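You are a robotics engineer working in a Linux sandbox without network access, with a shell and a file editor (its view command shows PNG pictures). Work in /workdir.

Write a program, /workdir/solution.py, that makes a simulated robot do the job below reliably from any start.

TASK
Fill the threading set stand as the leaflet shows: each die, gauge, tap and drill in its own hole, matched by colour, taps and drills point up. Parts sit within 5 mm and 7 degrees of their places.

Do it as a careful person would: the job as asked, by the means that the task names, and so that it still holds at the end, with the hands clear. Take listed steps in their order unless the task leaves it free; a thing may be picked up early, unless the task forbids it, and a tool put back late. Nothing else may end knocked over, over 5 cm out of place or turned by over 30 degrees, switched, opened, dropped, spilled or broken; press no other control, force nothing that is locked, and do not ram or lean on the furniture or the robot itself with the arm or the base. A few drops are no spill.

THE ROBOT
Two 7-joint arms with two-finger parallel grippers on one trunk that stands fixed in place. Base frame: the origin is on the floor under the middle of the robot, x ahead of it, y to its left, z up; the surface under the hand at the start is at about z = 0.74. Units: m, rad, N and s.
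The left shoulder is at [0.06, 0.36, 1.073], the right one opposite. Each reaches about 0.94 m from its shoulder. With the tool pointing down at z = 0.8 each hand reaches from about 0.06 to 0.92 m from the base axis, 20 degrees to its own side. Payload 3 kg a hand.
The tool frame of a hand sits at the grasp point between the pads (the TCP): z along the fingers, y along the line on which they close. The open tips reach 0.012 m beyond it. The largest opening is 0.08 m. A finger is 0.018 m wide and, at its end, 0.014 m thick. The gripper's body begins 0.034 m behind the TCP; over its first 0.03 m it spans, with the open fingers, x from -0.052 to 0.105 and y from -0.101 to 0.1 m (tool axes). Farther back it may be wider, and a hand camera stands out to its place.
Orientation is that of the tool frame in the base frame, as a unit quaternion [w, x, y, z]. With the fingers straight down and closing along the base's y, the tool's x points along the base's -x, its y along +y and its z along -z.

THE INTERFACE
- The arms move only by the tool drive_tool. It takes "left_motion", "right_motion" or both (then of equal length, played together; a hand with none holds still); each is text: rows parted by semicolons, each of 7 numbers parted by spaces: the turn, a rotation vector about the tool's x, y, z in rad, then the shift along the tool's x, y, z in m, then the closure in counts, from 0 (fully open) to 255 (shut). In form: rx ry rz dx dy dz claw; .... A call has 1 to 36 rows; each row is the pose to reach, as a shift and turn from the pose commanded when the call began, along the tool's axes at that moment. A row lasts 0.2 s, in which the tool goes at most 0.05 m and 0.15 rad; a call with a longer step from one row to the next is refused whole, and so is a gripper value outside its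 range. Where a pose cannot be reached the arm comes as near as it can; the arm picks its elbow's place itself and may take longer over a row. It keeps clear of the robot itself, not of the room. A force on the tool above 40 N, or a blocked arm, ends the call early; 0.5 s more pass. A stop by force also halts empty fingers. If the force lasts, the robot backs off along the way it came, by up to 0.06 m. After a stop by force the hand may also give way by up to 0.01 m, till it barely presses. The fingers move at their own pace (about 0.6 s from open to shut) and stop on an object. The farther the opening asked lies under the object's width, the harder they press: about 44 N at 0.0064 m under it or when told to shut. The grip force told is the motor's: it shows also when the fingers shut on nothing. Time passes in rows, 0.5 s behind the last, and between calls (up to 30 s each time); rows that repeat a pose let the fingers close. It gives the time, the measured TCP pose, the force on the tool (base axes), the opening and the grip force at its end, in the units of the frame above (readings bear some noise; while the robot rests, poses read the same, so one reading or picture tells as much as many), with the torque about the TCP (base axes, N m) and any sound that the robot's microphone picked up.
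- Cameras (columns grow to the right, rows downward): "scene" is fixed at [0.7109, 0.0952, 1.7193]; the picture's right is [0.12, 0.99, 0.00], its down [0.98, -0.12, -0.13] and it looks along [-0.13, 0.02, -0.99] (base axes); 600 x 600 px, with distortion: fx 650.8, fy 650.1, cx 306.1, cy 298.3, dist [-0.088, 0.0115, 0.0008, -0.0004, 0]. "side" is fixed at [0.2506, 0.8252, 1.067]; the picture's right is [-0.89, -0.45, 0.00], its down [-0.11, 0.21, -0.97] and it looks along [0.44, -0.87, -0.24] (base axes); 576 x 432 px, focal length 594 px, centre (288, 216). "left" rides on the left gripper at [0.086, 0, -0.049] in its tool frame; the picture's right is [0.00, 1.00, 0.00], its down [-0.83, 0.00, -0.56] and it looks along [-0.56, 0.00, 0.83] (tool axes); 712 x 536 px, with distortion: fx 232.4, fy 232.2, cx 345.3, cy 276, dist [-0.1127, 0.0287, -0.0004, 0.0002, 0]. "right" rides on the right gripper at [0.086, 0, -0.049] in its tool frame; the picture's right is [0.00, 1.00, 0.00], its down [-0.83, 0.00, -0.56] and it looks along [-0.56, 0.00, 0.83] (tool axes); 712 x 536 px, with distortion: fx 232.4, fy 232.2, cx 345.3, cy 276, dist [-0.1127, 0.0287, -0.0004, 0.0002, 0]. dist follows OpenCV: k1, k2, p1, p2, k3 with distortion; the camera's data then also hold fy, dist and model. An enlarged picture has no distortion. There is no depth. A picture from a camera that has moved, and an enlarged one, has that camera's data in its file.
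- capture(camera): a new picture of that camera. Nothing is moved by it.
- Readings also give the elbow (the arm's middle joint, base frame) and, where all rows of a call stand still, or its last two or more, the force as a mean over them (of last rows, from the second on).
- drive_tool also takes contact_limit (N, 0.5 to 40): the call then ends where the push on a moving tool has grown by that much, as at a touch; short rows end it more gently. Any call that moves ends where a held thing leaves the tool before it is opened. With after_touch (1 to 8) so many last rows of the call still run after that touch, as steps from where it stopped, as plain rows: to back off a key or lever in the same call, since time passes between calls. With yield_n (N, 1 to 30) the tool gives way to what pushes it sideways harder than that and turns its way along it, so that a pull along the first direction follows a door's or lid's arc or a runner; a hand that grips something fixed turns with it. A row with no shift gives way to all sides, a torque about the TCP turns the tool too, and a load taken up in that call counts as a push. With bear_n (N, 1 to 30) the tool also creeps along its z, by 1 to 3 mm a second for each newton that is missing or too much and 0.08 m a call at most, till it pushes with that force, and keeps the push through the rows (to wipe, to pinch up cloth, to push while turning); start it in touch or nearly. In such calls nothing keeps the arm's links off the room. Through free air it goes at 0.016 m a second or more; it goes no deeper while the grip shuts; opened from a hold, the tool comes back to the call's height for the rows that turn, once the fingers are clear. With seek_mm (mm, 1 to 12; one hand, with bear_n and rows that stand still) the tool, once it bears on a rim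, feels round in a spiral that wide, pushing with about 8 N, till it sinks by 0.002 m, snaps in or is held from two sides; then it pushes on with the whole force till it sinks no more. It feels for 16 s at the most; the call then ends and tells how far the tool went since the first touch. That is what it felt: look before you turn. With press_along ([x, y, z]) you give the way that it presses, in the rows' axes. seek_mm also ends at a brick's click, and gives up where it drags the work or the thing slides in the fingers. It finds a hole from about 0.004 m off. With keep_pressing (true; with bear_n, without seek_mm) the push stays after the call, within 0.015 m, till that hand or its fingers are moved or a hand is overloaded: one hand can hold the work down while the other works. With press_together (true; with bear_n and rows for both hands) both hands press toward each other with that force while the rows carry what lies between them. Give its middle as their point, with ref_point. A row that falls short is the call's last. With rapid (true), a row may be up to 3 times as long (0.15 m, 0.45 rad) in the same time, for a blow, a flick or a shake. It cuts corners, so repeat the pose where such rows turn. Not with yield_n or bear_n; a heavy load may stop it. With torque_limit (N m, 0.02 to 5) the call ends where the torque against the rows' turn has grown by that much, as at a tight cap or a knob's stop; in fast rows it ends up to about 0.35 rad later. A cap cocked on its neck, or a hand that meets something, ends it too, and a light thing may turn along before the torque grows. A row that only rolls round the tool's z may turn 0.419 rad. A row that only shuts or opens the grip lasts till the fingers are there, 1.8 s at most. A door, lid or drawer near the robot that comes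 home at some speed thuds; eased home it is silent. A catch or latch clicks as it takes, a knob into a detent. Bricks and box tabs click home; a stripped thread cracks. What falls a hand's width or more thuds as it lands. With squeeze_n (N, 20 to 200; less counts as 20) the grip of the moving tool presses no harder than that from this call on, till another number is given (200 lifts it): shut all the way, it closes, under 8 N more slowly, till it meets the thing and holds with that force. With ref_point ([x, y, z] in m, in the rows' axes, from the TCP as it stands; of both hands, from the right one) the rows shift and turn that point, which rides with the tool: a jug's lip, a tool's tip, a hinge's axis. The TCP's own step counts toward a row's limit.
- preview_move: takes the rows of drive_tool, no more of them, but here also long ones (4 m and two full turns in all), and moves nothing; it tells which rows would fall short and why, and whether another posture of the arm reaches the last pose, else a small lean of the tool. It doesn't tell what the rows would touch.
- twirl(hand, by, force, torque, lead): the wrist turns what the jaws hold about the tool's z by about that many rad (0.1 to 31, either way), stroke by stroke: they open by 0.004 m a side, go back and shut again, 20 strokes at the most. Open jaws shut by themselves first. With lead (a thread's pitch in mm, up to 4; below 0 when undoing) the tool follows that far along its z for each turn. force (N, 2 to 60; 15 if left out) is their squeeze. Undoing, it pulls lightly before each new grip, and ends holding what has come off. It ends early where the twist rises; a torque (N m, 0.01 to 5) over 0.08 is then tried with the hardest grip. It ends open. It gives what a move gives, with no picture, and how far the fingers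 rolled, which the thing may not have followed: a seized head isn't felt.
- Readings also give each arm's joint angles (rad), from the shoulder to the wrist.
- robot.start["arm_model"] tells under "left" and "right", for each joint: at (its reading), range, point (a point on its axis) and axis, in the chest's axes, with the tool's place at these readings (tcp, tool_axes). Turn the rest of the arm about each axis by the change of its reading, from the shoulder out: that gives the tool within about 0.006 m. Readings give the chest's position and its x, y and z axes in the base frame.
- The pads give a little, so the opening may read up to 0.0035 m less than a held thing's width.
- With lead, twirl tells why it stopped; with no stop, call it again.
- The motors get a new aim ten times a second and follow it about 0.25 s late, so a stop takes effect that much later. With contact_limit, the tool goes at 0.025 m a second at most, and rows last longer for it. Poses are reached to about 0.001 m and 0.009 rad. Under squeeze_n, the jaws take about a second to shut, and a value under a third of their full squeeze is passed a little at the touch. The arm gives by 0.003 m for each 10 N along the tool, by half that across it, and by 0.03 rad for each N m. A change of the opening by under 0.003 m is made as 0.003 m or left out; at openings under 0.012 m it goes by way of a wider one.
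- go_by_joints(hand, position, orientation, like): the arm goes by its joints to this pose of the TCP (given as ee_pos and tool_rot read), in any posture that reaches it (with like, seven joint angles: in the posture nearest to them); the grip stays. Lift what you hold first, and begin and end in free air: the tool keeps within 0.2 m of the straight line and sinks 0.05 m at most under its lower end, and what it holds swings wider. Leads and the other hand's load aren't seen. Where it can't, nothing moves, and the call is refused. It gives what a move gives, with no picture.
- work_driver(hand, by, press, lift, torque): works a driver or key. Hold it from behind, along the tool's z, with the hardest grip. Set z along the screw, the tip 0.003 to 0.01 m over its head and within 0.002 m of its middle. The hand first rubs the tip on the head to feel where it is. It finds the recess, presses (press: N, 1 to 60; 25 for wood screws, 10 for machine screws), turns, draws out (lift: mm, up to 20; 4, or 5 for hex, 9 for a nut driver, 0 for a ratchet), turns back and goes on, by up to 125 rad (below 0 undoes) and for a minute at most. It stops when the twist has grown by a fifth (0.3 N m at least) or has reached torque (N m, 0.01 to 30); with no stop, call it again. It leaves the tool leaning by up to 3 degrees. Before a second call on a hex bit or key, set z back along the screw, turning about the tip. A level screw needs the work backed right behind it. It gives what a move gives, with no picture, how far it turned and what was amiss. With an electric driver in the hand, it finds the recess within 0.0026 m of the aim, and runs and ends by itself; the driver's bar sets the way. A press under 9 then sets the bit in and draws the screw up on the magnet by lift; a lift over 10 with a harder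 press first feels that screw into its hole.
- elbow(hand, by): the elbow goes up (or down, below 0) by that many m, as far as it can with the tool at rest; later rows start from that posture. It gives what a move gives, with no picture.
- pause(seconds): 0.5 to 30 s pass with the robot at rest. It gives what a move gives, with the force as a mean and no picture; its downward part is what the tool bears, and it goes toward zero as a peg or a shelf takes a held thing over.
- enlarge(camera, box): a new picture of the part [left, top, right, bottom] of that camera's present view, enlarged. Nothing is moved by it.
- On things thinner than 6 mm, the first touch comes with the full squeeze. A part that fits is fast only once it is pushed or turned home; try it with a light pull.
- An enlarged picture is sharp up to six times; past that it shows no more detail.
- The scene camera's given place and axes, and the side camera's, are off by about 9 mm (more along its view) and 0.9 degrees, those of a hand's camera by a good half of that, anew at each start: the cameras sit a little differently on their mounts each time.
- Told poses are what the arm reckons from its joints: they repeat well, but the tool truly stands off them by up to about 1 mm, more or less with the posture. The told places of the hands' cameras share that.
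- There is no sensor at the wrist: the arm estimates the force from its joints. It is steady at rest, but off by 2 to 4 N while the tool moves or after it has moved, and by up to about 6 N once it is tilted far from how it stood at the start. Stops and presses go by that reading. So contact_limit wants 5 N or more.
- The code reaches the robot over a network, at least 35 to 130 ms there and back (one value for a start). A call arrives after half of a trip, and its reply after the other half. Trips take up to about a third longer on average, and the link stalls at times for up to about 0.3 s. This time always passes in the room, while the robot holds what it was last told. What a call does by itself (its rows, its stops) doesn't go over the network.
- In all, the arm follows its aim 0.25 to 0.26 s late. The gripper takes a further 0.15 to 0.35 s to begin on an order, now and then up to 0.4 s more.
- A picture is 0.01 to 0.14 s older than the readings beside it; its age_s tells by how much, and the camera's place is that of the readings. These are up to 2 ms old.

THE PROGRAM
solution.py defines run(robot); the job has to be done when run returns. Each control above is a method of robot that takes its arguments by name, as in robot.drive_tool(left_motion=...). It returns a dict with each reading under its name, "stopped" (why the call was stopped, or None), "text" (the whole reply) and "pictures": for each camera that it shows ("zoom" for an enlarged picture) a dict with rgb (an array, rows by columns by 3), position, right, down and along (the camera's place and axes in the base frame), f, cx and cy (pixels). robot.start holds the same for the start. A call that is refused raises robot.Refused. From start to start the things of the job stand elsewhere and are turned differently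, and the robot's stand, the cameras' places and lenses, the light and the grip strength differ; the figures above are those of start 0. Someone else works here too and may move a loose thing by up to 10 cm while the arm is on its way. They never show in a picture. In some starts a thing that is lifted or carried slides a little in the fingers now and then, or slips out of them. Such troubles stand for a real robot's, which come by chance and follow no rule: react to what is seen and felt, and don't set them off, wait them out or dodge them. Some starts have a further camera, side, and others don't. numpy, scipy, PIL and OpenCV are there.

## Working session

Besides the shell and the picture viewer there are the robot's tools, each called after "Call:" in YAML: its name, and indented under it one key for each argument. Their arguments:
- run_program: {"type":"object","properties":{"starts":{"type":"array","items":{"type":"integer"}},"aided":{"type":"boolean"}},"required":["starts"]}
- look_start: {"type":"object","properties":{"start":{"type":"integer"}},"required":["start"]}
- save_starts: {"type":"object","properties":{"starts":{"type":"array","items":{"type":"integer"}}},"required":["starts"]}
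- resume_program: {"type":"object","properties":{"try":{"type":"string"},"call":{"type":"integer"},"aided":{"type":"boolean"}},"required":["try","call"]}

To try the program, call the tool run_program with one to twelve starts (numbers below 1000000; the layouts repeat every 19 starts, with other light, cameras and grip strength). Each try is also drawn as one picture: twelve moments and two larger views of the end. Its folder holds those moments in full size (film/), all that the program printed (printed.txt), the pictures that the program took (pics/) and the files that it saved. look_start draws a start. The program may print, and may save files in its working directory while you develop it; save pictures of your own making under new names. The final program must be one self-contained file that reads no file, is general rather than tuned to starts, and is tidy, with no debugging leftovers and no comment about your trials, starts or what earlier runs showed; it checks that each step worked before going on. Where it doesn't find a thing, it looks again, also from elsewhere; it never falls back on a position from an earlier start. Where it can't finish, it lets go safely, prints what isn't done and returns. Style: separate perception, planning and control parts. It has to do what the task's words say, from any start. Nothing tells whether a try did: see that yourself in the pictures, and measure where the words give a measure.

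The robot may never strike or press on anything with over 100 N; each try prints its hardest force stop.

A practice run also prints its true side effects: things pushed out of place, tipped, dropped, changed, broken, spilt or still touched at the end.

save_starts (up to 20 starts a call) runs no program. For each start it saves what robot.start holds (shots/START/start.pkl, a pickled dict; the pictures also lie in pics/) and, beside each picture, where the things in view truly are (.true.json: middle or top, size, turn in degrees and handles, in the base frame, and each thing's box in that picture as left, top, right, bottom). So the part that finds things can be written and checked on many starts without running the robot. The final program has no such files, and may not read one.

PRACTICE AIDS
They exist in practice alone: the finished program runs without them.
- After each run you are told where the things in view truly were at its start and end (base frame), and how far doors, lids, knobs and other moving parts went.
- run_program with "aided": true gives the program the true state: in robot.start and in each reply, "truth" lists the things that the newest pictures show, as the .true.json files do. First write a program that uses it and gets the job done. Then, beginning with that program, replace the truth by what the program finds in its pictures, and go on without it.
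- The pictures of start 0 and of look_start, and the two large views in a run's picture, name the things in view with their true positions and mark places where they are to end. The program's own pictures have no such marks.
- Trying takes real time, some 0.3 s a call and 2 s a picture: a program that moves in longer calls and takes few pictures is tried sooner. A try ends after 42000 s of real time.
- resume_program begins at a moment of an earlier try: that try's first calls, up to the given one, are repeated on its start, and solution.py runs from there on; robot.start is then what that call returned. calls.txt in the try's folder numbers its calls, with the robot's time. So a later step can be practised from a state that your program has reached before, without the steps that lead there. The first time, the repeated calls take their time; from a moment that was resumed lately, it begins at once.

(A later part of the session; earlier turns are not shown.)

```bash
cd /workdir && cat src/4_plan.py
```

```text
# ======================================================================================================
# Planning
# ======================================================================================================

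SIDE = dict(left=1, right=-1)
SHOULDER = {hand: np.array([0.06, 0.36 * side, 1.073]) for hand, side in SIDE.items()}
CAMERA_IN_TOOL = np.array([86, 0, -49]) * MM
POINTING_DOWN = np.diag([-1.0, 1.0, -1.0])


def tool_pose(position, yaw=0.0, tilt=0.0):
    """The fingers point down and close level. At yaw zero the camera is on the robot's side; tilt raises it."""
    return Pose(about_up(yaw) @ POINTING_DOWN @ turn([0, tilt, 0]), position)


def bearing(hand, position):
    reach = position - SHOULDER[hand]
    return np.arctan2(reach[..., 1], reach[..., 0])


def wrist_roll(hand, tool):
    """The tool's yaw as the wrist has to make it, counted from the middle of the wrist's range."""
    yaw = np.arctan2(-tool.R[0, 1], tool.R[1, 1])
    return wrap(yaw - bearing(hand, tool.p) + SIDE[hand] * np.pi / 4)


def way_between(hand, begin, end, stride, swing=0.13):
    """Poses along the straight line, turning the way round that the wrist's range allows."""
    spin = wrist_roll(hand, end) - wrist_roll(hand, begin) + bearing(hand, end.p) - bearing(hand, begin.p)
    rest = Rotation.from_matrix(begin.R.T @ about_up(-spin) @ end.R).as_rotvec()
    count = max(np.linalg.norm(end.p - begin.p) / stride, np.hypot(spin, np.linalg.norm(rest)) / swing)
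    fractions = np.linspace(0, 1, max(int(np.ceil(count)), 1) + 1)[1:]
    return [Pose(about_up(spin * t) @ begin.R @ turn(rest * t), begin.p + t * (end.p - begin.p)) for t in fractions]


def hand_points(opening):
    """Points on the hand's underside in the tool frame, and which of them are on the fingers."""
    pad = opening / MM / 2
    finger = np.concatenate([grid([-x, 0, x], np.linspace(pad + inner, pad + outer, 3), [z]) for x, inner, outer, z in
                             ((7, 0, 14, 13), (9, 0, 15, 11), (10, 0, 18, -6), (12, 4, 23, -15), (13, 8, 27, -23))])
    across_hand, across_camera = np.linspace(-101, 101, 25), [-15, -5, 5, 15]
    circle = np.array([[np.cos(a), np.sin(a), 0] for a in np.radians(np.arange(0, 360, 10))])
    body = [grid([-14, -5, 5, 14], across_hand, [-34]), grid([-23, 23], across_hand, [-46, -100]),
            grid([-52, -42, -32], across_camera, [-44]), grid([-52], across_camera, [-62, -81])]
    body += [grid([x], across_camera, [z]) for x, z in ((87, -45), (93, -52), (99, -60), (105, -67), (78, -51), (69, -58),
                                                        (60, -66), (50, -72), (40, -80), (95, -74), (86, -80))]
    body += [circle * radius + UP * z for radius, z in ((38, -98), (50, -100), (62, -112), (62, -150), (62, -200))]
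    points = np.concatenate([finger, finger * [1, -1, 1]] + body) * MM
    return points, np.arange(len(points)) < 2 * len(finger)


class Bench:
    """What is known of the table: the stand, the leaflet, the racks, other clutter and where each part is."""

    def __init__(self, stand, leaflet):
        self.stand, self.leaflet = stand, leaflet
        self.clutter = self.racks = np.zeros(MAP_POINTS.shape[:2], bool)
        self.parts, self.slots = {}, []

    def seated(self, part):
        return part in self.parts and self.parts[part].hole_of is part

    def move_stand(self, stand):
        """Note the stand's new place; what sits in it has gone along."""
        for seen in self.parts.values():
            if seen.floor == STAND_Z:
                seen.pose = stand @ self.stand.inverse() @ seen.pose
        self.stand = stand

    def obstacles(self, without=None, parts=None):
        return Obstacles(self, without, self.parts if parts is None else parts)


class Obstacles:
    """Height maps of everything but one part: a tight one that must be kept, and two roomier ones that should be."""

    def __init__(self, bench, without, parts):
        known = np.clip(TABLE_Z + LEAFLET_SLOPE * bench.leaflet.inverse()(MAP_POINTS)[..., 0], TABLE_Z, LEAFLET_TOP)
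        known = np.maximum(known, np.maximum(bench.racks * RACK_Z, covered_by_stand(bench.stand) * STAND_Z))
        known = known.astype(np.float32)
        clutter = bench.clutter & (cv2.dilate(bench.racks.astype(np.uint8), disc(22 * MM)) == 0)
        clutter = (clutter & ~covered_by_stand(bench.stand, 20 * MM)).astype(np.uint8)
        for part, seen in parts.items():
            points, radii = part.spine(seen.pose)
            rise = np.sqrt(max(1 - seen.pose.axis[2] ** 2, 0))
            for point, radius in zip(points, radii):
                i, j = cell_of(point)
                if part is without:
                    cv2.circle(clutter, (int(j), int(i)), int((radius + 28 * MM) / CELL), 0, -1)
                    continue
                shape = disc(radius)
                reach = len(shape) // 2
                patch = known[max(i - reach, 0):i + reach + 1, max(j - reach, 0):j + reach + 1]
                if patch.shape == shape.shape:
                    np.maximum(patch, shape * np.float32(point[2] + radius * rise), out=patch)
        self.tight = cv2.dilate(np.maximum(known, clutter * np.float32(TABLE_Z + 30 * MM)), disc(4 * MM))
        doubtful = np.maximum(known, clutter * np.float32(TABLE_Z + 70 * MM))
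        self.roomy = [cv2.dilate(doubtful, disc(margin)) for margin in (10 * MM, 20 * MM)]


def wrist_centres(hand, R, p):
    """Where the wrist is when the arm stretches towards these tool poses."""
    z = R[..., 2]
    flange = p - 0.207 * z
    back = SHOULDER[hand] - flange
    return flange + 0.088 * unit(back - np.sum(back * z, -1, keepdims=True) * z)


def stretch(hand, R, p):
    """How far the wrist is short of the arm's full reach."""
    return 0.7194 - np.linalg.norm(wrist_centres(hand, R, p) - SHOULDER[hand], axis=-1)


def stacked(poses):
    return np.array([pose.R for pose in poses]), np.array([pose.p for pose in poses])


def in_room(hand, R, p, points):
    """Points of the tool frame at each pose, followed by a few under the wrist."""
    under = np.array([[0, 0, -70], [50, 0, -50], [-50, 0, -50], [0, 50, -50], [0, -50, -50]]) * MM
    return np.concatenate([points @ R.transpose(0, 2, 1) + p[:, None], wrist_centres(hand, R, p)[:, None] + under], 1)


def pose_costs(hand, R, p, opening, obstacles):
    """How awkward each tool pose is for reach, wrist and room; infinite where it cannot be had."""
    spare = np.minimum(stretch(hand, R, p), stretch(hand, R, p + UP * 0.08))
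    roll = np.abs(wrap(np.arctan2(-R[:, 0, 1], R[:, 1, 1]) - bearing(hand, p) + SIDE[hand] * np.pi / 4))
    cost = np.full(len(p), np.inf)
    good = (spare > 6 * MM) & (spare < 0.46) & (roll < 2.65) & (R[:, 2, 2] < -0.5)
    if good.any():
        points, fingers = hand_points(opening)
        points = in_room(hand, R[good], p[good], points)
        fingers = np.r_[fingers, np.zeros(points.shape[1] - len(fingers), bool)]
        cells, z = cell_of(points), points[..., 2]
        clear = np.all(z - obstacles.tight[cells] > np.where(fingers, 0.5 * MM, 3 * MM), 1)
        crowding = sum(weight * ramp(z - roomy[cells], np.where(fingers, 0, 10 * MM), -5 * MM).max(1)
                       for weight, roomy in zip((2.0, 0.7), obstacles.roomy))
        awkward = (2 * ramp(spare[good], 50 * MM, 10 * MM) ** 2 + ramp(roll[good], 2.2, 2.65) + 0.08 * roll[good]
                   + 0.5 * ramp(-SIDE[hand] * p[good, 1], 0.0, 0.25))
        cost[good] = np.where(clear, crowding + awkward, np.inf)
    return cost


def spun(pose, centre, angles):
    """The pose turned about the vertical through centre by each angle, as stacked rotations and origins."""
    turns = turn(np.outer(angles, UP))
    return turns @ pose.R, turns @ (pose.p - centre) + centre


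SPINS = np.radians(np.arange(0, 360, 5))


def opening_for(part):
    return 2 * float(part.radius_at(part.length)) + 11 * MM


def tip_drop(tilt):
    """How far the fingers' lowest corner lies under the TCP."""
    return max(13 * np.cos(tilt) + 7 * abs(np.sin(tilt)), 11 * np.cos(tilt) + 9 * abs(np.sin(tilt))) * MM


def grasps(part, seen):
    """Families of grasps as (extra cost, tool poses); within a family the part sits alike in the hand."""
    families = []
    if seen.upright:
        spins = np.radians(np.arange(0, 360, 60)) if part.kind == "gauge" else SPINS
        lean = part.foot_radius * np.sin(seen.pose.lean)
        for tilt in np.radians([0, 10, 20, 30, 40, 50, -10, -20, -30, -40, -50]):
            if part.kind != "die":
                heights = [(part.length - 20 * MM, 0), (part.length - 11 * MM, 0.5)]
            elif abs(tilt) < 0.6:
                heights = [(max(0.3 * part.length - 4 * MM * abs(tilt), 2.2 * MM, lean / 2) + tip_drop(tilt), 0)]
            else:
                heights = []
            for height, extra in heights:
                local = tool_pose(UP * height, 0, tilt)
                eye = local(CAMERA_IN_TOOL) + UP * (60 * MM - part.paint_height)
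                extra += 9 * ramp(-eye[0] / eye[2], 0.3, 0.15) * (part.kind in ("tap", "drill"))
                families.append((extra + 2.5 * abs(tilt) + max(-tilt, 0),
                                 [seen.pose @ Pose(about_up(spin)) @ local for spin in spins]))
        return families
    heading = np.arctan2(seen.pose.axis[1], seen.pose.axis[0])
    options = [(heading + flip, 0.0, share * part.length, abs(share - 0.55))
               for flip in (0, np.pi) for share in (0.55, 0.4, 0.7, 0.25, 0.85)]
    options += [(heading, np.radians(tilt), max(part.length - back, part.length / 2), abs(tilt - 45) / 20)
                for tilt in (45, 38, 30) for back in (16 * MM, 26 * MM)]
    for yaw, tilt, height, extra in options:
        on_axis = seen.pose(UP * height)
        radius = float(part.radius_at(height)) * (0.866 if part.kind == "gauge" else 1)
        rise = max(tip_drop(tilt) - radius + 1.3 * MM, 0)
        families.append((1 + extra, [tool_pose(on_axis + UP * rise, yaw, tilt)]))
    return families


def tools_for(held, goal):
    """Stacked tool poses that put a part at the goal, given the part's pose in the tool frame."""
    target = goal.pose
    if not goal.upright:
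        above, back = target.R.T @ UP, -held.R[2]
        target = target @ Pose(about_up(np.arctan2(above[1], above[0]) - np.arctan2(back[1], back[0])))
    tool = target @ held.inverse()
    points, fingers = hand_points(0.03)
    tool = tool.shifted(UP * np.clip(max(goal.floor, TABLE_Z) + MM - tool(points[fingers])[:, 2].min(), 0, 16 * MM))
    return spun(tool, target.p, SPINS if goal.upright else [0.0])


class Leg:
    """One pick and put by one hand: the two tool poses, and the goal as a sighting to be."""

    def __init__(self, cost, hand, pick, put, goal):
        self.cost, self.hand, self.pick, self.put, self.goal = cost, hand, pick, put, goal


def legs(part, seen, goal, obstacles):
    """The ways to bring a part from where it is to the goal in one go, best first."""
    found = []
    for extra, picks in grasps(part, seen):
        R, p = stacked(picks)
        for hand in HANDS:
            pick_costs = pose_costs(hand, R, p, opening_for(part), obstacles)
            if not np.isfinite(pick_costs.min()):
                continue
            put_R, put_p = tools_for(picks[pick_costs.argmin()].inverse() @ seen.pose, goal)
            put_costs = pose_costs(hand, put_R, put_p, opening_for(part) - 3 * MM, obstacles)
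            if np.isfinite(put_costs.min()):
                put = Pose(put_R[put_costs.argmin()], put_p[put_costs.argmin()])
                found.append(Leg(extra + pick_costs.min() + put_costs.min(), hand, picks[pick_costs.argmin()], put, goal))
    return sorted(found, key=lambda leg: leg.cost)


def clear_spot(bench, obstacles, hand):
    """The roomiest place on the bare table within easy reach of both hands, rather on this hand's side."""
    room = cv2.distanceTransform((obstacles.roomy[0] <= TABLE_Z + MM).astype(np.uint8), cv2.DIST_L2, 5) * CELL
    far = np.linalg.norm(MAP_POINTS - [0.48, 0.1 * SIDE[hand], TABLE_Z], axis=-1)
    return MAP_POINTS.reshape(-1, 3)[np.argmax(np.minimum(room, 0.13) - 0.4 * far)]


def stopovers(bench, part, seen, obstacles, parts):
    """Upright and lying places where a part can be set down on the way, to be taken anew."""
    spot = clear_spot(bench, obstacles, "left" if seen.pose.p[1] > 0 else "right")
    taken = [other.pose.p for other in parts.values()]
    upright = [seat_in(bench.stand, other) for other in PARTS
               if other is not part and "die" not in (part.kind, other.kind)
               and 0 <= other.foot_radius - part.foot_radius < 2.1 * MM
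               and all(np.linalg.norm((bench.stand(other.hole) - foot)[:2]) > 8 * MM for foot in taken)]
    if part.foot_radius > 0.07 * part.length:
        upright.append(Sighting(Pose(p=spot), TABLE_Z))
    lying = [Sighting(lying_pose(about_up(angle)[:, 0], spot + UP * part.head_radius, 0.7 * part.length), 0.0)
             for angle in np.radians(np.arange(0, 360, 45)) if part.kind != "die" or not seen.upright]
    return upright, lying


def plan(bench, part, parts=None, stopover=True):
    """First legs of the ways to get a part into its hole, best first, each with the cost of the whole way."""
    parts = bench.parts if parts is None else parts
    seen, obstacles, home = parts[part], bench.obstacles(part, parts), seat_in(bench.stand, part)
    direct = legs(part, seen, home, obstacles)
    if not stopover or direct and direct[0].cost < 7:
        return direct
    upright, lying = stopovers(bench, part, seen, obstacles, parts)

    def by_way_of(start, onward):
        found = []
        for goal, rest in onward:
            for leg in legs(part, start, goal, obstacles)[:3]:
                leg.cost += rest + (4 if goal.upright or not start.upright else 8)
                found.append(leg)
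        return found

    def with_cost(goals, ways):
        costs = [min([leg.cost for leg in ways(goal)], default=np.inf) for goal in goals]
        return sorted([entry for entry in zip(goals, costs) if np.isfinite(entry[1])], key=lambda entry: entry[1])

    upright = with_cost(upright, lambda place: legs(part, place, home, obstacles))
    lying = with_cost(lying, lambda place: legs(part, place, home, obstacles) + by_way_of(place, upright[:3]))
    return sorted(direct + by_way_of(seen, upright + lying), key=lambda leg: leg.cost)


def best_order(bench, parts):
    """The order in which these parts stand least in each other's way; those that need a free hole come early."""
    costs = {}

    def cost(part, before):
        if (part, before) not in costs:
            places = {**bench.parts, **{other: seat_in(bench.stand, other) for other in before}}
            direct = plan(bench, part, places, stopover=False)
            costs[part, before] = direct[0].cost if direct else 12 + 3 * len(before)
        return costs[part, before]

    return list(min(itertools.permutations(parts),
                    key=lambda order: sum(cost(part, frozenset(order[:k])) for k, part in enumerate(order))))


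def route(hand, begin, end, opening, obstacles, load=(), lowest=0.0):
    """Waypoints up, across at the lowest level with room to spare, and down; load is points carried by the tool."""
    points = np.r_[hand_points(opening)[0], np.reshape(load, (-1, 3))]
    halfway = way_between(hand, begin, end, np.linalg.norm(end.p - begin.p) / 1.9 + 1e-9, 9)[0]
    options = []
    for pull in (0.0, 0.05, 0.1, 0.2):
        corners = [begin] + [halfway.shifted([-pull, 0, 0])] * (pull > 0) + [end]
        R, p = stacked([begin] + [pose for a, b in zip(corners, corners[1:]) for pose in way_between(hand, a, b, 8 * MM, 0.07)])
        swept = in_room(hand, R, p, points)
        z = max((obstacles.roomy[0][cell_of(swept)] - swept[..., 2] + p[:, 2:]).max() + 12 * MM, lowest)
        short = max(5 * MM - stretch(hand, R, np.c_[p[:, :2], np.maximum(p[:, 2], z)]).min(), 0)
        options.append((z + 0.4 * pull + 20 * short, [pose.shifted(UP * max(z - pose.p[2], 0)) for pose in corners]))
    return min(options, key=lambda option: option[0])[1] + [end]


def viewpoints(hand, stand):
    """Four poses from which a hand's camera sees the stand and its own side of it in different directions."""
    side = SIDE[hand]
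    return [within_reach(hand, [stand.p[0] + ahead, stand.p[1] + side * aside, z], side * yaw, tilt)
            for yaw, tilt, ahead, aside, z in ((-1.2, 0, -0.05, 0.22, 1.0), (-0.3, -0.3, -0.15, 0.14, 0.98),
                                               (0, 0.5, 0, 0.1, 1.0), (1.0, 0, -0.1, -0.03, 1.0))]


def viewpoints_over(hand, point):
    """Three poses from which a hand's camera sees a point on the table closely."""
    poses = []
    for yaw in SIDE[hand] * np.array([-1.3, -0.2, 0.9]):
        back = about_up(yaw) @ [-0.07, 0, 0]
        poses.append(within_reach(hand, [point[0] + back[0], point[1] + back[1], 0.96], yaw, 0))
    return poses


def within_reach(hand, position, yaw, tilt):
    """The tool pose, drawn in towards the shoulder as far as easy reach needs."""
    out = (position - SHOULDER[hand]) * [1, 1, 0]
    return tool_pose(position - unit(out) * max(np.linalg.norm(out) - 0.78 + 0.2 * max(tilt, 0), 0), yaw, tilt)
```

```bash
cd /workdir && cat src/5_control.py
```

```text
# ======================================================================================================
# Control
# ======================================================================================================

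FREE_Z = TABLE_Z + 0.2  # over the tallest part


def claw_for(width):
    return int(np.clip(round(255 * (1 - width / 0.08)), 0, 255))


class Camera:
    """Takes pictures with one of the robot's cameras, corrected by what has been learnt of its mount and colours."""

    def __init__(self, robot, name):
        self.robot, self.name = robot, name
        self.twists, self.calibration, self.cast = np.zeros((7, 6)), Calibration(), np.zeros(3)

    def anew(self, view):
        """An earlier view under the present corrections."""
        return View(view.picture, view.twists, self.calibration, self.cast)

    def whole(self):
        picture = self.robot.capture(camera=self.name)["pictures"][self.name]
        return View(picture, self.twists, self.calibration, self.cast)

    def enlarged(self, middle, half):
        box = [int(round(v)) for v in np.r_[middle - half, middle + half]]
        picture = self.robot.enlarge(camera=self.name, box=box)["pictures"]["zoom"]
        return View(picture, self.twists, self.calibration, self.cast)

    def close(self, whole, points):
        """An enlarged picture of the points, or the whole picture where they do not show or fill most of it."""
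        pixels = whole.project(points)
        pixels = pixels[whole.inside(pixels, border=-60)]
        if not len(pixels):
            return whole
        low, high = pixels.min(0), pixels.max(0)
        half = whole.size / 2 * max(np.max((high - low) / whole.size), 1 / 6)
        if half[0] > 0.45 * whole.size[0]:
            return whole
        return self.enlarged(np.clip((low + high) / 2, half, whole.size - half), half)

    def tiles(self, whole, points, zoom=2.5):
        """Enlarged pictures that between them show nearly all of the points."""
        pixels = whole.project(points)
        pixels = pixels[whole.inside(pixels)]
        half = whole.size / zoom / 2
        middles = grid(*[np.linspace(h, size - h, 13) for h, size in zip(half, whole.size)])
        covers = np.all(np.abs(pixels - middles[:, None]) < 0.92 * half, -1)
        views = []
        while covers.sum(1).max() > 0.03 * len(pixels):
            best = covers.sum(1).argmax()
            views.append(self.enlarged(middles[best], half))
            covers = covers[:, ~covers[best]]
        return views


class Arm:
    """One arm with its gripper and camera. It keeps track of the commanded pose, from which rows count.
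    Its poses are true ones, as far as the camera's calibration knows the errors of the joints."""

    def __init__(self, robot, hand):
        self.robot, self.hand, self.camera = robot, hand, Camera(robot, hand)
        self._note(robot.start)
        self._told_aim = self._told
        self.claw = claw_for(self.opening)

    def _note(self, reading):
        w, x, y, z = reading[self.hand + "_tool_rot"]
        self._told = Pose(Rotation.from_quat([x, y, z, w]).as_matrix(), reading[self.hand + "_ee_pos"])
        self.opening, self.joints = reading[self.hand + "_opening"], reading[self.hand + "_joint angles"]
        chest = Pose(np.transpose(reading["chest axes"]), reading["chest position"])
        self.camera.twists = joint_twists(self.robot.start["arm_model"][self.hand], chest, self.joints)
        self.force = np.array(reading[self.hand + "_wrist_force"], float)  # DEV

    @property
    def _error(self):
        return self.camera.calibration.arm_error(self.camera.twists)

    @property
    def measured(self):
        return self._error @ self._told

    @property
    def aim(self):
        return self._error @ self._told_aim

    def _rows(self, poses):
        """The poses as rows; their turns run on past half a turn without a jump."""
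        back, rows, before = self.aim.inverse(), [], np.zeros(3)
        for step in (back @ pose for pose in poses):
            vector = Rotation.from_matrix(step.R).as_rotvec()
            before = min((vector, vector - 2 * np.pi * unit(vector)), key=lambda other: np.linalg.norm(other - before))
            rows.append(" ".join(f"{value:.6f}" for value in np.r_[before, step.p]) + f" {self.claw}")
        return {self.hand + "_motion": ";".join(rows)}

    def _drive(self, poses, **options):
        """Run rows through the poses; true if the tool got to the last one."""
        for first in range(0, len(poses), 22):
            chunk = poses[first:first + 22]
            begin, end = self._told_aim, self._error.inverse() @ chunk[-1]
            try:
                reply = self.robot.drive_tool(**self._rows(chunk), **options)
            except self.robot.Refused:
                return False
            self._note(reply)
            miss = end.step_to(self._told)
            if not reply["stopped"] and np.linalg.norm(miss[:3]) < 8 * MM and np.linalg.norm(miss[3:]) < 0.06:
                self._told_aim = end
                continue
            if "row's line" in (reply["stopped"] or ""):
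                line = unit(end.p - begin.p)
                self._told_aim = begin.shifted(line * ((self._told.p - begin.p) @ line))
            else:
                log("STOPPED", self.hand, miss * 1000, reply["stopped"])  # DEV
                self._told_aim = self._told
            return False
        return True

    def go(self, *waypoints, stride=40 * MM):
        """Move through the waypoints, slowing at each so that it is met closely; true if the tool got there."""
        poses, begin = [], self.aim
        for end in waypoints:
            way = [begin] + way_between(self.hand, begin, end, stride)
            last = way[-2].step_to(end)
            size = max(np.linalg.norm(last[:3]) / (4 * MM), np.linalg.norm(last[3:]) / 0.025)
            if size > 0.01:
                poses += way[1:-1] + [end.nudged(-last / max(size, 1))] * int(size > 1.5) + [end]
                begin = end
        return not poses or self._drive(poses + [begin])

    def rise_clear(self):
        """Go straight up until the whole hand is over the tallest part."""
        lowest = self.aim(hand_points(0.08)[0])[:, 2].min()
        return self.go(self.aim.shifted(UP * max(FREE_Z - lowest, 0)))

    def swing_to(self, pose, like):
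        """Go by the joints, through free air, into the posture nearest to these joint angles."""
        x, y, z, w = Rotation.from_matrix(pose.R).as_quat()
        try:
            self._note(self.robot.go_by_joints(hand=self.hand, position=pose.p.tolist(), orientation=[w, x, y, z],
                                               like=like))
        except self.robot.Refused:
            return
        self._told_aim = self._told

    def feel(self, by, limit=7.0):
        """Shift gently until something is touched; gives how far the tool went."""
        begin = self.aim
        self._drive(way_between(self.hand, begin, begin.shifted(by), 4 * MM), contact_limit=limit)
        return (self.aim.p - begin.p) @ unit(by)

    def set_opening(self, width):
        self.claw = claw_for(width)
        self._drive([self.aim])

    def can_follow(self, *waypoints):
        poses, begin = [], self.aim
        for end in waypoints:
            poses += way_between(self.hand, begin, end, 0.3, 0.9)
            begin = end
        try:
            return "fall short" not in self.robot.preview_move(**self._rows(poses))["text"]
        except self.robot.Refused:
            return False
```

```bash
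cd /workdir && cat src/6_task.py
```

```text
# ======================================================================================================
# Task: looking round
# ======================================================================================================

PARKED = {hand: tool_pose([0.35, 0.55 * side, 1.08]) for hand, side in SIDE.items()}
PARKED_JOINTS = [-0.58, -0.65, 0.0, 2.65, 0.0, 1.13, -0.58]  # with the elbow straight up


class Trouble(Exception):
    """A step did not work, so what is where has to be looked at again."""


class NoWay(Trouble):
    """No grasp was found for a part as things stand."""


def around(points, margin):
    """The corners of a box round the points."""
    points = np.reshape(points, (-1, 3))
    return (points[:, None] + grid(*[[-margin, margin]] * 3)).reshape(-1, 3)


def stand_corners(stand):
    return stand(grid([-1, 1], [-1, 1], [0]) * np.r_[STAND_HALF, 0])


class Lookout:
    """Finds out what is where, with the scene camera and with both hands' cameras."""

    def __init__(self, robot, arms):
        self.arms, self.scene = arms, Camera(robot, "scene")
        self.bench, self.refuted = None, []

    def park(self, arm):
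        """Bring an empty hand to its side, and its elbow, which strays as the arm works, back up."""
        parked = PARKED[arm.hand]
        if np.linalg.norm(arm.aim.p - parked.p) > 10 * MM:
            arm.rise_clear()
            if not arm.go(parked) or abs(arm.joints[2]) > 0.15:
                arm.swing_to(parked, PARKED_JOINTS)

    def take_turn(self, hand):
        """The arm that is to work, in a good posture, with the other one out of its way."""
        for arm in self.arms.values():
            if arm.hand != hand or abs(arm.joints[2]) > 0.8:
                self.park(arm)
        return self.arms[hand]

    def visit(self, hand, poses):
        """Bring an empty hand to each of the poses, high over the table, and yield its whole view there."""
        arm = self.take_turn(hand)
        arm.rise_clear()
        arm.claw = claw_for(0.08)
        for pose in poses:
            arm.go(pose)
            yield arm.camera.whole()

    def stand_in(self, camera, whole, near=None):
        """The stand's pose and the enlarged view that shows it, or None."""
        if near is None:
            rough, _ = search_stand(whole, (0.65, 0), (0.3, 0.4), np.radians(np.arange(0, 360, 2)))
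        else:
            rough, _ = search_stand(whole, near.p[:2], (0.05, 0.05), near.yaw + np.radians(np.arange(-5, 5.1, 1)))
        view = camera.close(whole, around(stand_corners(rough), 10 * MM))
        stand, rings = fit_stand([view], rough, shift=0.02)
        if rings < 9: log("stand_in", camera.name, rings)  # DEV
        return (stand, view) if rings >= 7 else None

    def rough_stand(self):
        """The stand from above or, failing that, from the hands."""
        for arm in self.arms.values():
            self.park(arm)
        found = self.stand_in(self.scene, self.scene.whole())
        if found:
            return level(found[0])
        for hand in HANDS:
            for whole in self.visit(hand, viewpoints(hand, Pose(p=[0.65, 0, RING_Z]))):
                found = self.stand_in(self.arms[hand].camera, whole)
                if found:
                    self.park(self.arms[hand])
                    return level(found[0])
        raise Trouble("the stand was not found")

    def follow_stand(self, arm):
        """Find the stand again with the camera of a hand that holds a part."""
        for height in (0.0, 0.06, 0.06):
            arm.go(arm.aim.shifted(UP * height))
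            found = self.stand_in(arm.camera, arm.camera.whole()) or self.stand_in(self.scene, self.scene.whole())
            if found:
                log("STAND MOVED", self.bench.stand.step_to(level(found[0])) * 1000)  # DEV
                self.bench.move_stand(level(found[0]))
                return
        raise Trouble("the stand is not where it was")

    def survey(self):
        """Calibrate the cameras on the stand, then map the table and find every part."""
        stand = self.rough_stand()
        overview = self.scene.whole()
        from_above = self.stand_in(self.scene, overview, stand)
        points = grid(np.arange(-0.28, 0.4, 0.02), np.arange(-0.38, 0.39, 0.02), [0]) + stand.p
        points = points[find_leaflet(overview, stand).inverse()(points)[:, 0] < 20 * MM]
        shots = [(self.scene, view) for view in self.scene.tiles(overview, points, zoom=3.0)]
        sightings = {}
        for hand, arm in self.arms.items():
            sightings[hand], views = self.tour(hand, stand, points)
            shots += [(arm.camera, view) for view in views]
        stand = self.calibrate_hands(sightings, stand)
        if from_above:
            seen, view = from_above
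            self.scene.cast = colour_cast(view, seen)
            self.scene.calibration = Calibration(Pose().step_to(view.told.inverse() @ stand @ seen.inverse() @ view.pose))
        overview = self.scene.anew(overview)
        bench = Bench(stand, find_leaflet(overview, stand))
        bench.clutter = map_clutter(overview, stand)
        self.find_parts(bench, [camera.anew(view) for camera, view in shots])
        self.bench = bench

    def tour(self, hand, stand, points):
        """Look at the stand and the points from several sides; gives sightings of the stand, and all views."""
        camera, sightings, views = self.arms[hand].camera, [], []
        for whole in self.visit(hand, viewpoints(hand, stand)):
            found = self.stand_in(camera, whole, stand)
            if found:
                pose, view = found
                sightings.append((view, view.pose.inverse() @ pose))
                camera.cast = colour_cast(view, pose)
            views += camera.tiles(whole, points[np.linalg.norm(points - whole.pose.p, axis=1) < 0.48])
        return sightings, views

    def calibrate_hands(self, sightings, guess):
        """Correct both hands and their cameras so that their sightings agree; gives the stand's pose."""
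        if min(len(seen) for seen in sightings.values()) < 2:
            raise Trouble("a hand's camera did not find the stand")
        stand, better, miss = calibrate(sightings, {hand: self.arms[hand].camera.calibration for hand in HANDS}, guess)
        for hand in HANDS: log("mount", hand, len(sightings[hand]), better[hand].mount * 1000, better[hand].joints * 1000, round(miss * 1000, 2), stand.p * 1000, round(stand.yaw, 4))  # DEV
        if miss > 3 * MM:
            raise Trouble("the stand did not stay in one place")
        for hand, arm in self.arms.items():
            arm.camera.calibration = better[hand]
        return stand

    def find_parts(self, bench, views):
        """Search the views; look more closely where a part is doubtful, and all over while one is missing."""
        known = self.bench.parts if self.bench else {}
        expected = {part: [known[part]] if part in known else [] for part in PARTS}
        low, high = bench.stand.p[:2] - [0.45, 0.55], bench.stand.p[:2] + [0.4, 0.55]
        sure = {}
        for rows in ([-0.2, 0.12], [-0.33, -0.05, 0.2], []):
            bench.parts = Search(views, low, high, bench.stand, bench.leaflet, sure, self.refuted).find(expected)
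            log("found", " ".join("%.2f%s" % (bench.parts[p].score, "*" * bench.seated(p)) if p in bench.parts else "-" for p in PARTS))  # DEV
            sure = {part: seen for part, seen in bench.parts.items() if seen.sure}
            doubtful = {part: seen for part, seen in bench.parts.items() if not seen.sure}
            missing = len(bench.parts) < len(PARTS) or any(seen.score < SURE and not seen.upright
                                                           for seen in doubtful.values())
            if not rows or not (missing or doubtful and len(rows) == 2):
                break
            places = [seen.pose(UP * part.paint_height) for part, seen in doubtful.items()]
            if missing:
                places += list(bench.stand.p + grid(rows, [-0.28, 0, 0.28], [0]))
            expected.update({part: expected[part] + [seen] for part, seen in doubtful.items()})
            views = views + self.close_views(places)
        for p, seen in bench.parts.items():  # DEV
            if p not in known or np.linalg.norm(known[p].pose.p - seen.pose.p) > 5 * MM:  # DEV
                if known or not seen.upright: log("  at", p.name, seen.pose.p * 1000, seen.pose.axis, seen.floor)  # DEV
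        bench.slots = [seen.pose.p for seen in bench.parts.values() if seen.floor == RACK_Z]
        bench.slots += self.bench.slots if self.bench else []
        bench.racks = map_racks(bench.slots)

    def close_views(self, places):
        views = []
        for hand in HANDS:
            camera, done = self.arms[hand].camera, []
            for place in places:
                if (place[1] > 0) == (hand == "left") and all(np.hypot(*(place - other)[:2]) > 0.06 for other in done):
                    done.append(place)
                    box = grid([-0.09, 0.09], [-0.09, 0.09], [0]) + [place[0], place[1], RACK_Z]
                    views += [camera.close(whole, box) for whole in self.visit(hand, viewpoints_over(hand, place))]
        return views


# ======================================================================================================
# Task: moving the parts
# ======================================================================================================

TRIES_PER_PART = 8
TRIES_PER_HOLE = 9
SURVEYS_AT_THE_END = 3


def close_up(arm, whole, part, pose, margin):
    return arm.camera.close(whole, around(part.spine(pose)[0][[0, -1]], part.head_radius + margin))


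def hover_over(part, seen, tool):
    """The tool pose raised until the fingers are well over the part."""
    points, radii = part.spine(seen.pose)
    top = points[:, 2].max() + (0 if seen.upright else radii.max())
    return tool.shifted(UP * (max(top - tool.p[2], 0) + 40 * MM))


class Load:
    """A part in a hand. How it sits there is kept up to date from the hand's camera."""

    def __init__(self, arm, part, seen):
        self.arm, self.part, self.score = arm, part, ENOUGH
        whole = arm.camera.whole()
        self.in_camera = whole.pose.inverse() @ between_pads(seen.pose, arm.measured)
        self.look(0.3 * MM, whole, seen.floor)

    @property
    def held(self):
        widths = 2 * np.array([self.part.foot_radius, self.part.head_radius])
        return max(0.6 * widths.min() - 2 * MM, 2 * MM) < self.arm.opening < 1.16 * widths.max() + MM

    def check(self, arrived=True):
        if not self.held:
            raise Trouble("it is no longer in the fingers")
        if not arrived:
            raise Trouble("the arm was stopped on its way")

    def look(self, slide, whole=None, floor=0.0):
        """Find the part in new pictures, having slid by about so much; gives its pose and the views."""
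        arm, part = self.arm, self.part
        whole = whole or arm.camera.whole()
        prior = whole.pose @ self.in_camera
        views = [close_up(arm, whole, part, prior, 8 * MM)]
        if part.kind != "die" and not floor:
            views.append(arm.camera.close(whole, around([prior.p - UP * 6 * MM, prior(UP * 12 * MM)], part.ring_radius + 2 * MM)))
        pose, score = fit_held(views, part, prior, arm.measured, floor, slide)
        if score < self.score - 0.07:
            other, better = search_held(views, part, prior, arm.measured, floor)
            log("WIDE", round(self.score, 2), round(score, 2), round(better, 2), Pose().step_to(prior.inverse() @ other) * 1000)  # DEV
            pose, score = (other, better) if better > score + 0.03 else (pose, score)
        dump("work", part, pose, floor, [whole] + views)  # DEV
        self.change = Pose().step_to(prior.inverse() @ pose) * 1000  # DEV
        if score < 0.3:
            pose = prior
        self.in_camera, self.in_tool, self.score = whole.pose.inverse() @ pose, arm.measured.inverse() @ pose, score
        return pose, [whole] + views

    def outline(self):
        """Points on the part in the tool frame."""
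        points, radii = self.part.spine(self.in_tool)
        sideways = np.r_[self.in_tool.R.T[:2], -self.in_tool.R.T[:2]]
        return (points[:, None] + radii[:, None, None] * sideways).reshape(-1, 3)


class Job:
    """Moves the parts one by one in the leaflet's order, checking each step."""

    def __init__(self, robot):
        self.arms = {hand: Arm(robot, hand) for hand in HANDS}
        self.lookout = Lookout(robot, self.arms)
        self.tries = dict.fromkeys(PARTS, 0)
        self.failed_grasps = {part: [] for part in PARTS}
        self.rings = 0  # DEV

    @property
    def bench(self):
        return self.lookout.bench

    def survey(self):
        for attempts_left in (2, 1, 0):
            try:
                return self.lookout.survey()
            except Trouble:
                if not attempts_left:
                    raise

    def fill_stand(self):
        self.survey()
        for _ in range(SURVEYS_AT_THE_END):
            self.move_all()
            self.survey()
            if all(self.bench.seated(part) for part in PARTS):
                return

    def move_all(self):
        order, stuck = [], set()
        while waiting := [part for part in PARTS if part in self.bench.parts and not self.bench.seated(part)
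                          and part not in stuck and self.tries[part] < TRIES_PER_PART]:
            waiting = [part for part in waiting if part.kind == waiting[0].kind]
            order = [part for part in order if part in waiting]
            order = order if len(order) == len(waiting) else best_order(self.bench, waiting)
            try:
                self.move(order[0])
                stuck.clear()
            except NoWay:
                log("NO WAY", order[0].name)  # DEV
                stuck.add(order[0])
            except Trouble as trouble:
                print(f"{order[0].name}: {trouble}")
                log("TROUBLE", order[0].name, trouble)  # DEV
                self.survey()

    def move(self, part):
        """Bring a part into its hole, or one leg nearer to it."""
        arm, leg = self.approach(part)
        origin = self.bench.parts[part]
        load = self.pick(arm, part, leg)
        del self.bench.parts[part]
        try:
            goal = self.bring(load, leg.goal, leg.put)
        except Trouble:
            if load.held:
                self.failed_grasps[part].append(leg)
                self.set_back(load, origin, leg.pick)
            raise
        self.let_go(load, goal)

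    def choose(self, part):
        """The best leg that an arm can follow from where it is, and the way to hover over its grasp."""
        def cost(leg):
            return leg.cost + sum(3 for old in self.failed_grasps[part]
                                  if old.hand == leg.hand and np.linalg.norm(old.pick.R - leg.pick.R) < 0.4)

        obstacles, seen = self.bench.obstacles(), self.bench.parts[part]
        for leg in sorted(plan(self.bench, part), key=cost)[:20]:
            arm = self.lookout.take_turn(leg.hand)
            way = route(leg.hand, arm.aim, hover_over(part, seen, leg.pick), 0.08, obstacles, lowest=TABLE_Z + 0.16)
            if arm.can_follow(*way, leg.pick, leg.pick.shifted(UP * 0.05), leg.put.shifted(UP * 0.05), leg.put):
                log("leg", part.name, leg.hand, round(leg.cost, 1), "tilt", round(np.degrees(np.arcsin(leg.pick.R[2, 0]))), "" if leg.goal.hole_of is part else "VIA %s" % (leg.goal.hole_of.name if leg.goal.hole_of else leg.goal.pose.axis))  # DEV
                return arm, leg, way
            log("cannot follow", leg.hand, round(leg.cost, 1))  # DEV
        raise NoWay

    def approach(self, part):
        """Hover over the part and look at it again, until it is where the grasp expects it."""
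        for attempt in range(4):
            arm, leg, way = self.choose(part)
            self.tries[part] += attempt == 0
            arm.claw = claw_for(opening_for(part))
            if not arm.go(*way):
                self.failed_grasps[part].append(leg)
                raise Trouble("the arm did not get over it")
            before = self.bench.parts[part]
            tilt = 0.001 if before.upright else 0.02
            view = close_up(arm, arm.camera.whole(), part, before.pose, 8 * MM)
            seen = refine([view], part, before, [2 * MM, 2 * MM, 0.1 * MM if before.upright else 2 * MM, tilt, tilt],
                          8 * MM, 0.2 * MM)
            change = before.pose.step_to(seen.pose)
            dump("look", part, seen.pose, seen.floor, [view])  # DEV
            log("hover", round(seen.score, 2), change * 1000)  # DEV
            if seen.score < ENOUGH:
                self.lookout.refuted.append((part, before.pose(UP * part.paint_height)))
                self.failed_grasps[part].append(leg)
                raise Trouble("it is not where it was seen")
            self.bench.parts[part] = seen
            if np.linalg.norm(change[:3]) < 3 * MM and np.linalg.norm(change[3:]) < 0.08:
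                leg.pick = seen.pose @ before.pose.inverse() @ leg.pick
                return arm, leg
        raise Trouble("it did not stay in one place")

    def pick(self, arm, part, leg):
        seen = self.bench.parts[part]
        hover = hover_over(part, seen, leg.pick).shifted(-UP * 5 * MM)
        arm.go(hover)
        depth = hover.p[2] - leg.pick.p[2]
        went = arm.feel(-UP * depth, limit=9)
        log("down", round((went - depth) * 1000, 1), arm.force) if went < depth - 0.1 * MM else None  # DEV
        if went > depth - 2.5 * MM:
            arm.set_opening(0)
            load = Load(arm, part, seen)
            log("grasp", arm.opening, round(load.score, 2), load.change)  # DEV
            if load.held and load.score > 0.2:
                return load
            arm.set_opening(opening_for(part))
        arm.go(hover, stride=20 * MM)
        self.failed_grasps[part].append(leg)
        raise Trouble("the fingers did not get hold of it")

    def bring(self, load, goal, like):
        """Lift the part, carry it to the goal with the tool turned about like this, and lower it there."""
        arm = load.arm
        pose = arm.measured @ load.in_tool
        out = pose.axis if pose.lean < 0.15 else UP
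        load.check(arm.go(arm.aim.shifted(out * (load.part.hole_depth + 8 * MM)), stride=12 * MM))
        for _ in range(4):
            goal = seat_in(self.bench.stand, goal.hole_of) if goal.hole_of else goal
            if self.carry(load, goal, like) and self.lower(load, goal):
                return goal
        raise Trouble("it could not be brought to its place")

    def carry(self, load, goal, like):
        """Bring the part to just over the goal; false if a look from high up shows that the way has to change."""
        arm, obstacles = load.arm, self.bench.obstacles()
        R, p = tools_for(load.in_tool, goal)
        costs = np.minimum(pose_costs(arm.hand, R, p, opening_for(load.part) - 3 * MM, obstacles), 50)
        best = np.argmin(costs + 2 * np.linalg.norm(R - like.R, axis=(1, 2)))
        tool, foot = Pose(R[best], p[best]), load.in_tool.p
        above = tool.shifted(UP * max(goal.pose.p[2] + goal.depth + 12 * MM - tool(foot)[2], 8 * MM))
        way = route(arm.hand, arm.aim, above, arm.opening, obstacles, load.outline(), above.p[2] + 12 * MM)
        load.check(arm.go(*way[:-1]))
        _, views = load.look(3 * MM)
        log("high", round(load.score, 2), load.change)  # DEV
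        if goal.hole_of and not self.stand_in(load, views):
            return False
        if np.linalg.norm(load.in_tool.p - foot) > 4 * MM:
            return False
        load.check(arm.go(above, stride=25 * MM))
        return True

    def stand_in(self, load, views):
        """The stand's pose as these views show it. If it has been moved, it is found again and None is given."""
        stand, rings = fit_stand(views, self.bench.stand, shift=1 * MM, lean=0.004)
        self.rings = rings  # DEV
        if rings >= 4 and np.linalg.norm(stand.p - self.bench.stand.p) < 5 * MM:
            return stand
        log("RINGS", rings, self.bench.stand.step_to(stand) * 1000)  # DEV
        load.arm.go(load.arm.aim.shifted(UP * 20 * MM))
        self.lookout.follow_stand(load.arm)
        return None

    def lower(self, load, goal):
        """Steer the foot down to the goal by sight and feel it home; false if the stand has been moved."""
        arm, part = load.arm, load.part
        if not goal.depth:
            pose, _ = load.look(1.5 * MM)
            load.check(arm.go(arm.aim.swung(np.cross(pose.axis, goal.pose.axis), pose.p)))
            arm.feel(-UP * 35 * MM, limit=6)
            return True
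        for attempt in range(TRIES_PER_HOLE):
            aside = about_up(2.4 * attempt)[:, 0] * 0.25 * MM * np.sqrt(max(attempt - 1, 0))
            for gap in (7 * MM, 3.5 * MM, 1.2 * MM):
                pose, views = load.look(1.5 * MM)
                mouth = goal.pose.p + UP * goal.depth
                if goal.hole_of:
                    stand = self.stand_in(load, views)
                    if not stand:
                        return False
                    mouth = stand(goal.hole_of.hole) + UP * (STAND_Z - RING_Z)
                lean = np.cross(pose.axis, goal.pose.axis)
                log("  off", (mouth - pose.p) * 1000, "lean", lean[:2] * 1000, round(load.score, 2), self.rings, load.change[[0, 2, 4]])  # DEV
                lean *= np.linalg.norm(lean) > (0.012 if gap > 2 * MM else 0.025)
                load.check(arm.go(arm.aim.swung(lean, pose.p).shifted(mouth + aside + UP * gap - pose.p)))
            sunk = arm.feel(-UP * (gap + goal.depth + 8 * MM)) - gap
            log("sunk", part.name, round(sunk * 1000, 1), arm.force)  # DEV
            load.check()
            if part.kind == "die":
                enough = 1 * MM if attempt == 0 else -2 * MM  # the fingertips may meet the stand first
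            else:
                enough = goal.depth - 4 * MM if attempt < 3 else 8 * MM
            if sunk > enough:
                return True
            load.check(arm.go(arm.aim.shifted(UP * (max(sunk, 0) + 11 * MM)), stride=12 * MM))
        raise Trouble("it did not go into the hole")

    def set_back(self, load, origin, like):
        """Return a part to where it was taken or, failing that, let it down onto what is under it."""
        try:
            self.bring(load, origin, like)
        except Trouble:
            if load.held:
                load.arm.feel(-UP * 0.2)
        load.arm.set_opening(opening_for(load.part) - 3 * MM)
        self.bench.parts[load.part] = origin

    def let_go(self, load, goal):
        """Open the fingers, rise, and see that the part has stayed where it was put."""
        arm, part = load.arm, load.part
        arm.set_opening(opening_for(part) - 3 * MM)
        arm.go(hover_over(part, goal, arm.aim), stride=20 * MM)
        view = close_up(arm, arm.camera.whole(), part, goal.pose, 10 * MM)
        if goal.hole_of:
            seen = fit_in_hole([view], part, goal)
        else:
            seen = refine([view], part, goal, [2 * MM, 2 * MM, 0.1 * MM if goal.upright else 2 * MM, 0.02, 0.02], 8 * MM, 0.2 * MM)
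        dump("placed", part, seen.pose, seen.floor, [view])  # DEV
        log("placed", round(seen.score, 2), goal.pose.step_to(seen.pose)[:5] * 1000)  # DEV
        self.bench.parts[part] = seen
        if seen.score < ENOUGH or seen.hole_of is not goal.hole_of:
            raise Trouble("it is not seen where it was put")


def run(robot):
    job = Job(robot)
    try:
        job.fill_stand()
    except Trouble as trouble:
        print(f"Given up: {trouble}")
    for arm in job.arms.values():
        job.lookout.park(arm)
    left = [part.name for part in PARTS if not (job.bench and job.bench.seated(part))]
    print("Not in their holes: " + ", ".join(left) if left else "All parts are in their holes.")
```

```bash
cd /workdir && cat dev/build.sh dev/hook.py dev/devtools.py dev/dv.py dev/ed.py dev/t29.py; ls runs | tail -30; df -h /workdir | tail -1
```

```text
#!/bin/bash
cd /workdir; (cat src/[0-9]*.py; echo; echo "from devtools import log, dump") > dev/sol.py
cat > solution.py <<'END'
import sys; sys.path.insert(0, '/workdir/dev')
import sol, hook, devtools
def run(robot):
    devtools.REC[0] = hook.Rec(robot)
    sol.run(devtools.REC[0])
END
"""Records every call of a run (development only)."""
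import pickle, time, numpy as np, cv2
class Rec:
    def __init__(s, robot):
        s._r = robot; s.start = robot.start; s.Refused = robot.Refused; s.log = open('log.pkl', 'wb'); s.n = 0; s.truth = robot.start.get('truth')
        s.txt = open('replies.txt', 'w'); s.ids = {}
        pickle.dump(('start', {}, {k: v for k, v in robot.start.items() if k != 'pictures'}), s.log)
    def __getattr__(s, name):
        f = getattr(s._r, name)
        def call(**kw):
            try: r = f(**kw)
            except s.Refused as e:
                s.n += 1; pickle.dump((name, kw, {'refused': str(e)}), s.log); s.txt.write(f"{s.n} {name} REFUSED {e}\n"); raise
            s.n += 1
            if r.get('truth'): s.truth = r['truth']
            lean = dict(r); lean['pictures'] = {}
            for k, p in r.get('pictures', {}).items():
                s.ids[id(p)] = s.n
                lean['pictures'][k] = {**p, 'rgb': None, 'jpg': cv2.imencode('.jpg', p['rgb'], [cv2.IMWRITE_JPEG_QUALITY, 97, cv2.IMWRITE_JPEG_SAMPLING_FACTOR, cv2.IMWRITE_JPEG_SAMPLING_FACTOR_444])[1]}
            pickle.dump((name, kw, lean), s.log); s.log.flush()
            h = 'left' if 'left_motion' in kw else 'right'
            more = f"{r['time_s']} {r[h+'_ee_pos']} {r[h+'_wrist_force']} {r[h+'_opening']} {r['stopped'] or ''}" if name == 'drive_tool' else r.get('text', '')[:200]
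            sound = [l for l in r.get('text', '').split('\n') if 'sound' in l or 'heard' in l]
            s.txt.write(f"{s.n} {name} { {k: (v if len(str(v)) < 40 else str(v).count(';') + 1) for k, v in kw.items()} } {more!r} {sound or ''}\n"); s.txt.flush()
            return r
        return call
def load(path):
    out = []
    with open(path + '/log.pkl', 'rb') as f:
        while True:
            try: out.append(pickle.load(f))
            except (EOFError, pickle.UnpicklingError): return out
def picture(L, n):
    p = dict(next(iter(L[n][2]['pictures'].values()))); p['rgb'] = cv2.imdecode(p['jpg'], 1); return p
"""log() and dump() for development runs."""
import time, pickle, numpy as np, os
np.set_printoptions(precision=2, suppress=True, linewidth=200)
T0=time.time(); REC=[None]; F={}
def log(*a):
    if REC[0] is None: return print(*a)
    if 'log' not in F: F['log']=open('dev.txt','w')
    print('[%d %ds]'%(REC[0].n, time.time()-T0),*a,file=F['log'],flush=True)
def dump(tag,part,pose,floor,views,stand=None):
    if REC[0] is None: return
    if 'dump' not in F: F['dump']=open('dump.pkl','wb')
    ids=[REC[0].ids.get(id(v.picture)) for v in views]
    pickle.dump(dict(n=REC[0].n,tag=tag,part=part.name,pose=(pose.R,pose.p),floor=floor,ids=ids,cams=[(v.pose.R,v.pose.p,v.cast) for v in views],stand=stand and (stand.R,stand.p)),F['dump']); F['dump'].flush()
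"""View dumps: dv.py RUN n1 n2 ..."""
import sys,pickle,hook
from sol import *
from mont import mont
np.set_printoptions(precision=2, suppress=True, linewidth=200)
BY={p.name:p for p in PARTS}
def dumps(run):
    out=[]
    with open(f'/workdir/runs/{run}/dump.pkl','rb') as f:
        while True:
            try: out.append(pickle.load(f))
            except EOFError: return out
def vws(L,d):
    out=[]
    for n,(R,p,cast) in zip(d['ids'],d['cams']):
        v=View(hook.picture(L,n),np.zeros((7,6)),Calibration(),cast); v.pose=Pose(R,p); out.append(v)
    return out
def draw(v,part,pose,floor=0,img=None,stand=None):
    img=v.rgb[:,:,::-1].copy() if img is None else img
    f,o=in_sight(v,part,pose,floor); px,n,_=across(v,pose,o)
    for p,k in zip(px,o[3]): cv2.circle(img,tuple(np.int32(np.clip(p,-999,9999)*16)),12,(255,0,255) if k==MARK else (255,255,0),-1,cv2.LINE_AA,4)
    if stand:
        a=np.radians(np.arange(0,360,10)); c=np.c_[np.cos(a),np.sin(a),0*a]
        for q in PARTS:
            for p in v.project(stand(q.hole+q.ring_radius*c)): cv2.circle(img,tuple(np.int32(np.clip(p,-999,9999)*16)),10,(0,0,0),-1,cv2.LINE_AA,4)
    return img
if __name__=='__main__':
    run=sys.argv[1]; L=hook.load('/workdir/runs/'+run); ims=[]; labs=[]
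    for d in dumps(run):
        if d['n'] in map(int,sys.argv[2:]):
            V=vws(L,d)
            for v in V[-2:] if d['tag']=='work' else V:
                ims.append(draw(v,BY[d['part']],Pose(*d['pose']),d['floor'],stand=d['stand'] and Pose(*d['stand']))); labs.append(f"{d['n']} {d['tag']}")
    mont(ims,'/workdir/v/a.png',3 if len(ims)>4 else 2,640 if len(ims)>4 else None,labs)
M,V,P,L,C,T=[f'/workdir/src/{n}.py' for n in ('1_model','2_views','3_parts','4_plan','5_control','6_task')]
def sub(path, old, new):
    s=open(path).read(); assert s.count(old)==1,(path,old,s.count(old)); open(path,'w').write(s.replace(old,new))
def between(path, a, b, new):
    s=open(path).read(); assert s.count(a)==1,(path,a,s.count(a)); i=s.index(a); j=s.index(b,i+1) if b else len(s); open(path,'w').write(s[:i]+new+s[j:])
import sys,dv,pickle,os
from replay import *
run=sys.argv[1]
if not os.path.exists(f'held_{run}.pkl'):
    L=hook.load('/workdir/runs/'+run); out=[];k=0
    for d in dv.dumps(run):
        if d['tag']!='work': continue
        k=0 if d['floor'] else k+1
        if k not in (0,1,2,4): continue
        hand=L[d['ids'][0]][1]['camera']
        r=next(L[j][2] for j in range(d['n'],-1,-1) if hand+'_joint angles' in L[j][2]); w,x,y,z=r[hand+'_tool_rot']
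        out.append((k,d,[next(iter(L[n][2]['pictures'].values())) for n in d['ids']],Rotation.from_quat([x,y,z,w]).as_matrix(),r[hand+'_ee_pos']))
    pickle.dump(out,open(f'held_{run}.pkl','wb')); del L
D=pickle.load(open(f'held_{run}.pkl','rb'))
def fit(views,part,prior,tool,floor,sx,sz,sw,blur):
    grip = prior.inverse()(tool.p)[2]
    shifts = grid(np.arange(-1, 1.1, 1) * MM, [0], np.arange(-5, 2.1, 0.33) * sz) @ prior.R.T
    start, _ = best_shift(views[:1], part, prior, floor, shifts, 1.0 * MM)
    return fit_part(views, part, prior, [sx,.7*MM,sz,.01,sw,0.05 if part.kind == "gauge" else 1e-4], floor, grip, start, blur=blur)
VAR=[(.7*MM,3*MM,.02,.05*MM),(.3*MM,3*MM,.01,.3*MM),(.3*MM,1.5*MM,.01,.6*MM),(.2*MM,.3*MM,.01,.3*MM)]
for k,d,pics,R,p in D:
    if d['n']>2060: break
    V=[]
    for pic,(cR,cp,cast) in zip(pics,d['cams']):
        v=View({**pic,'rgb':cv2.imdecode(pic['jpg'],1)},np.zeros((7,6)),Calibration(),cast); v.pose=Pose(cR,cp); V.append(v)
    part=dv.BY[d['part']]; tool=Pose(R,p)
    if k==0:
        a=fit(V[1:],part,Pose(p=[*d['pose'][1][:2],d['floor']-(part.rack_depth if d['floor']==RACK_Z else part.hole_depth)])@Pose(about_up(Pose(*d['pose']).yaw)),tool,d['floor'],2*MM,.05*MM,.003,.3*MM)
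        incam=V[0].pose.inverse()@a; continue
    if k==2: continue
    prior=V[0].pose@incam
    print(d['n'],part.name.ljust(12),k,'%3d'%round(np.degrees(np.arcsin(tool.R[2,0]))),*['%5.1f%5.1f%4.0f |'%tuple(Pose().step_to(prior.inverse()@fit(V[1:],part,prior,tool,0,*v))[[0,2,4]]*1000) for v in VAR])
002_start3
004_start0
005_start0
006_start0
007_start0
008_start0
008_start11
008_start18
008_start27
008_start29
008_start3
008_start36
008_start4
009_start1
010_start5
011_start5
012_start5
013_start1
014_start1
/dev/vda        252G  5.4G   76G   7% /
```

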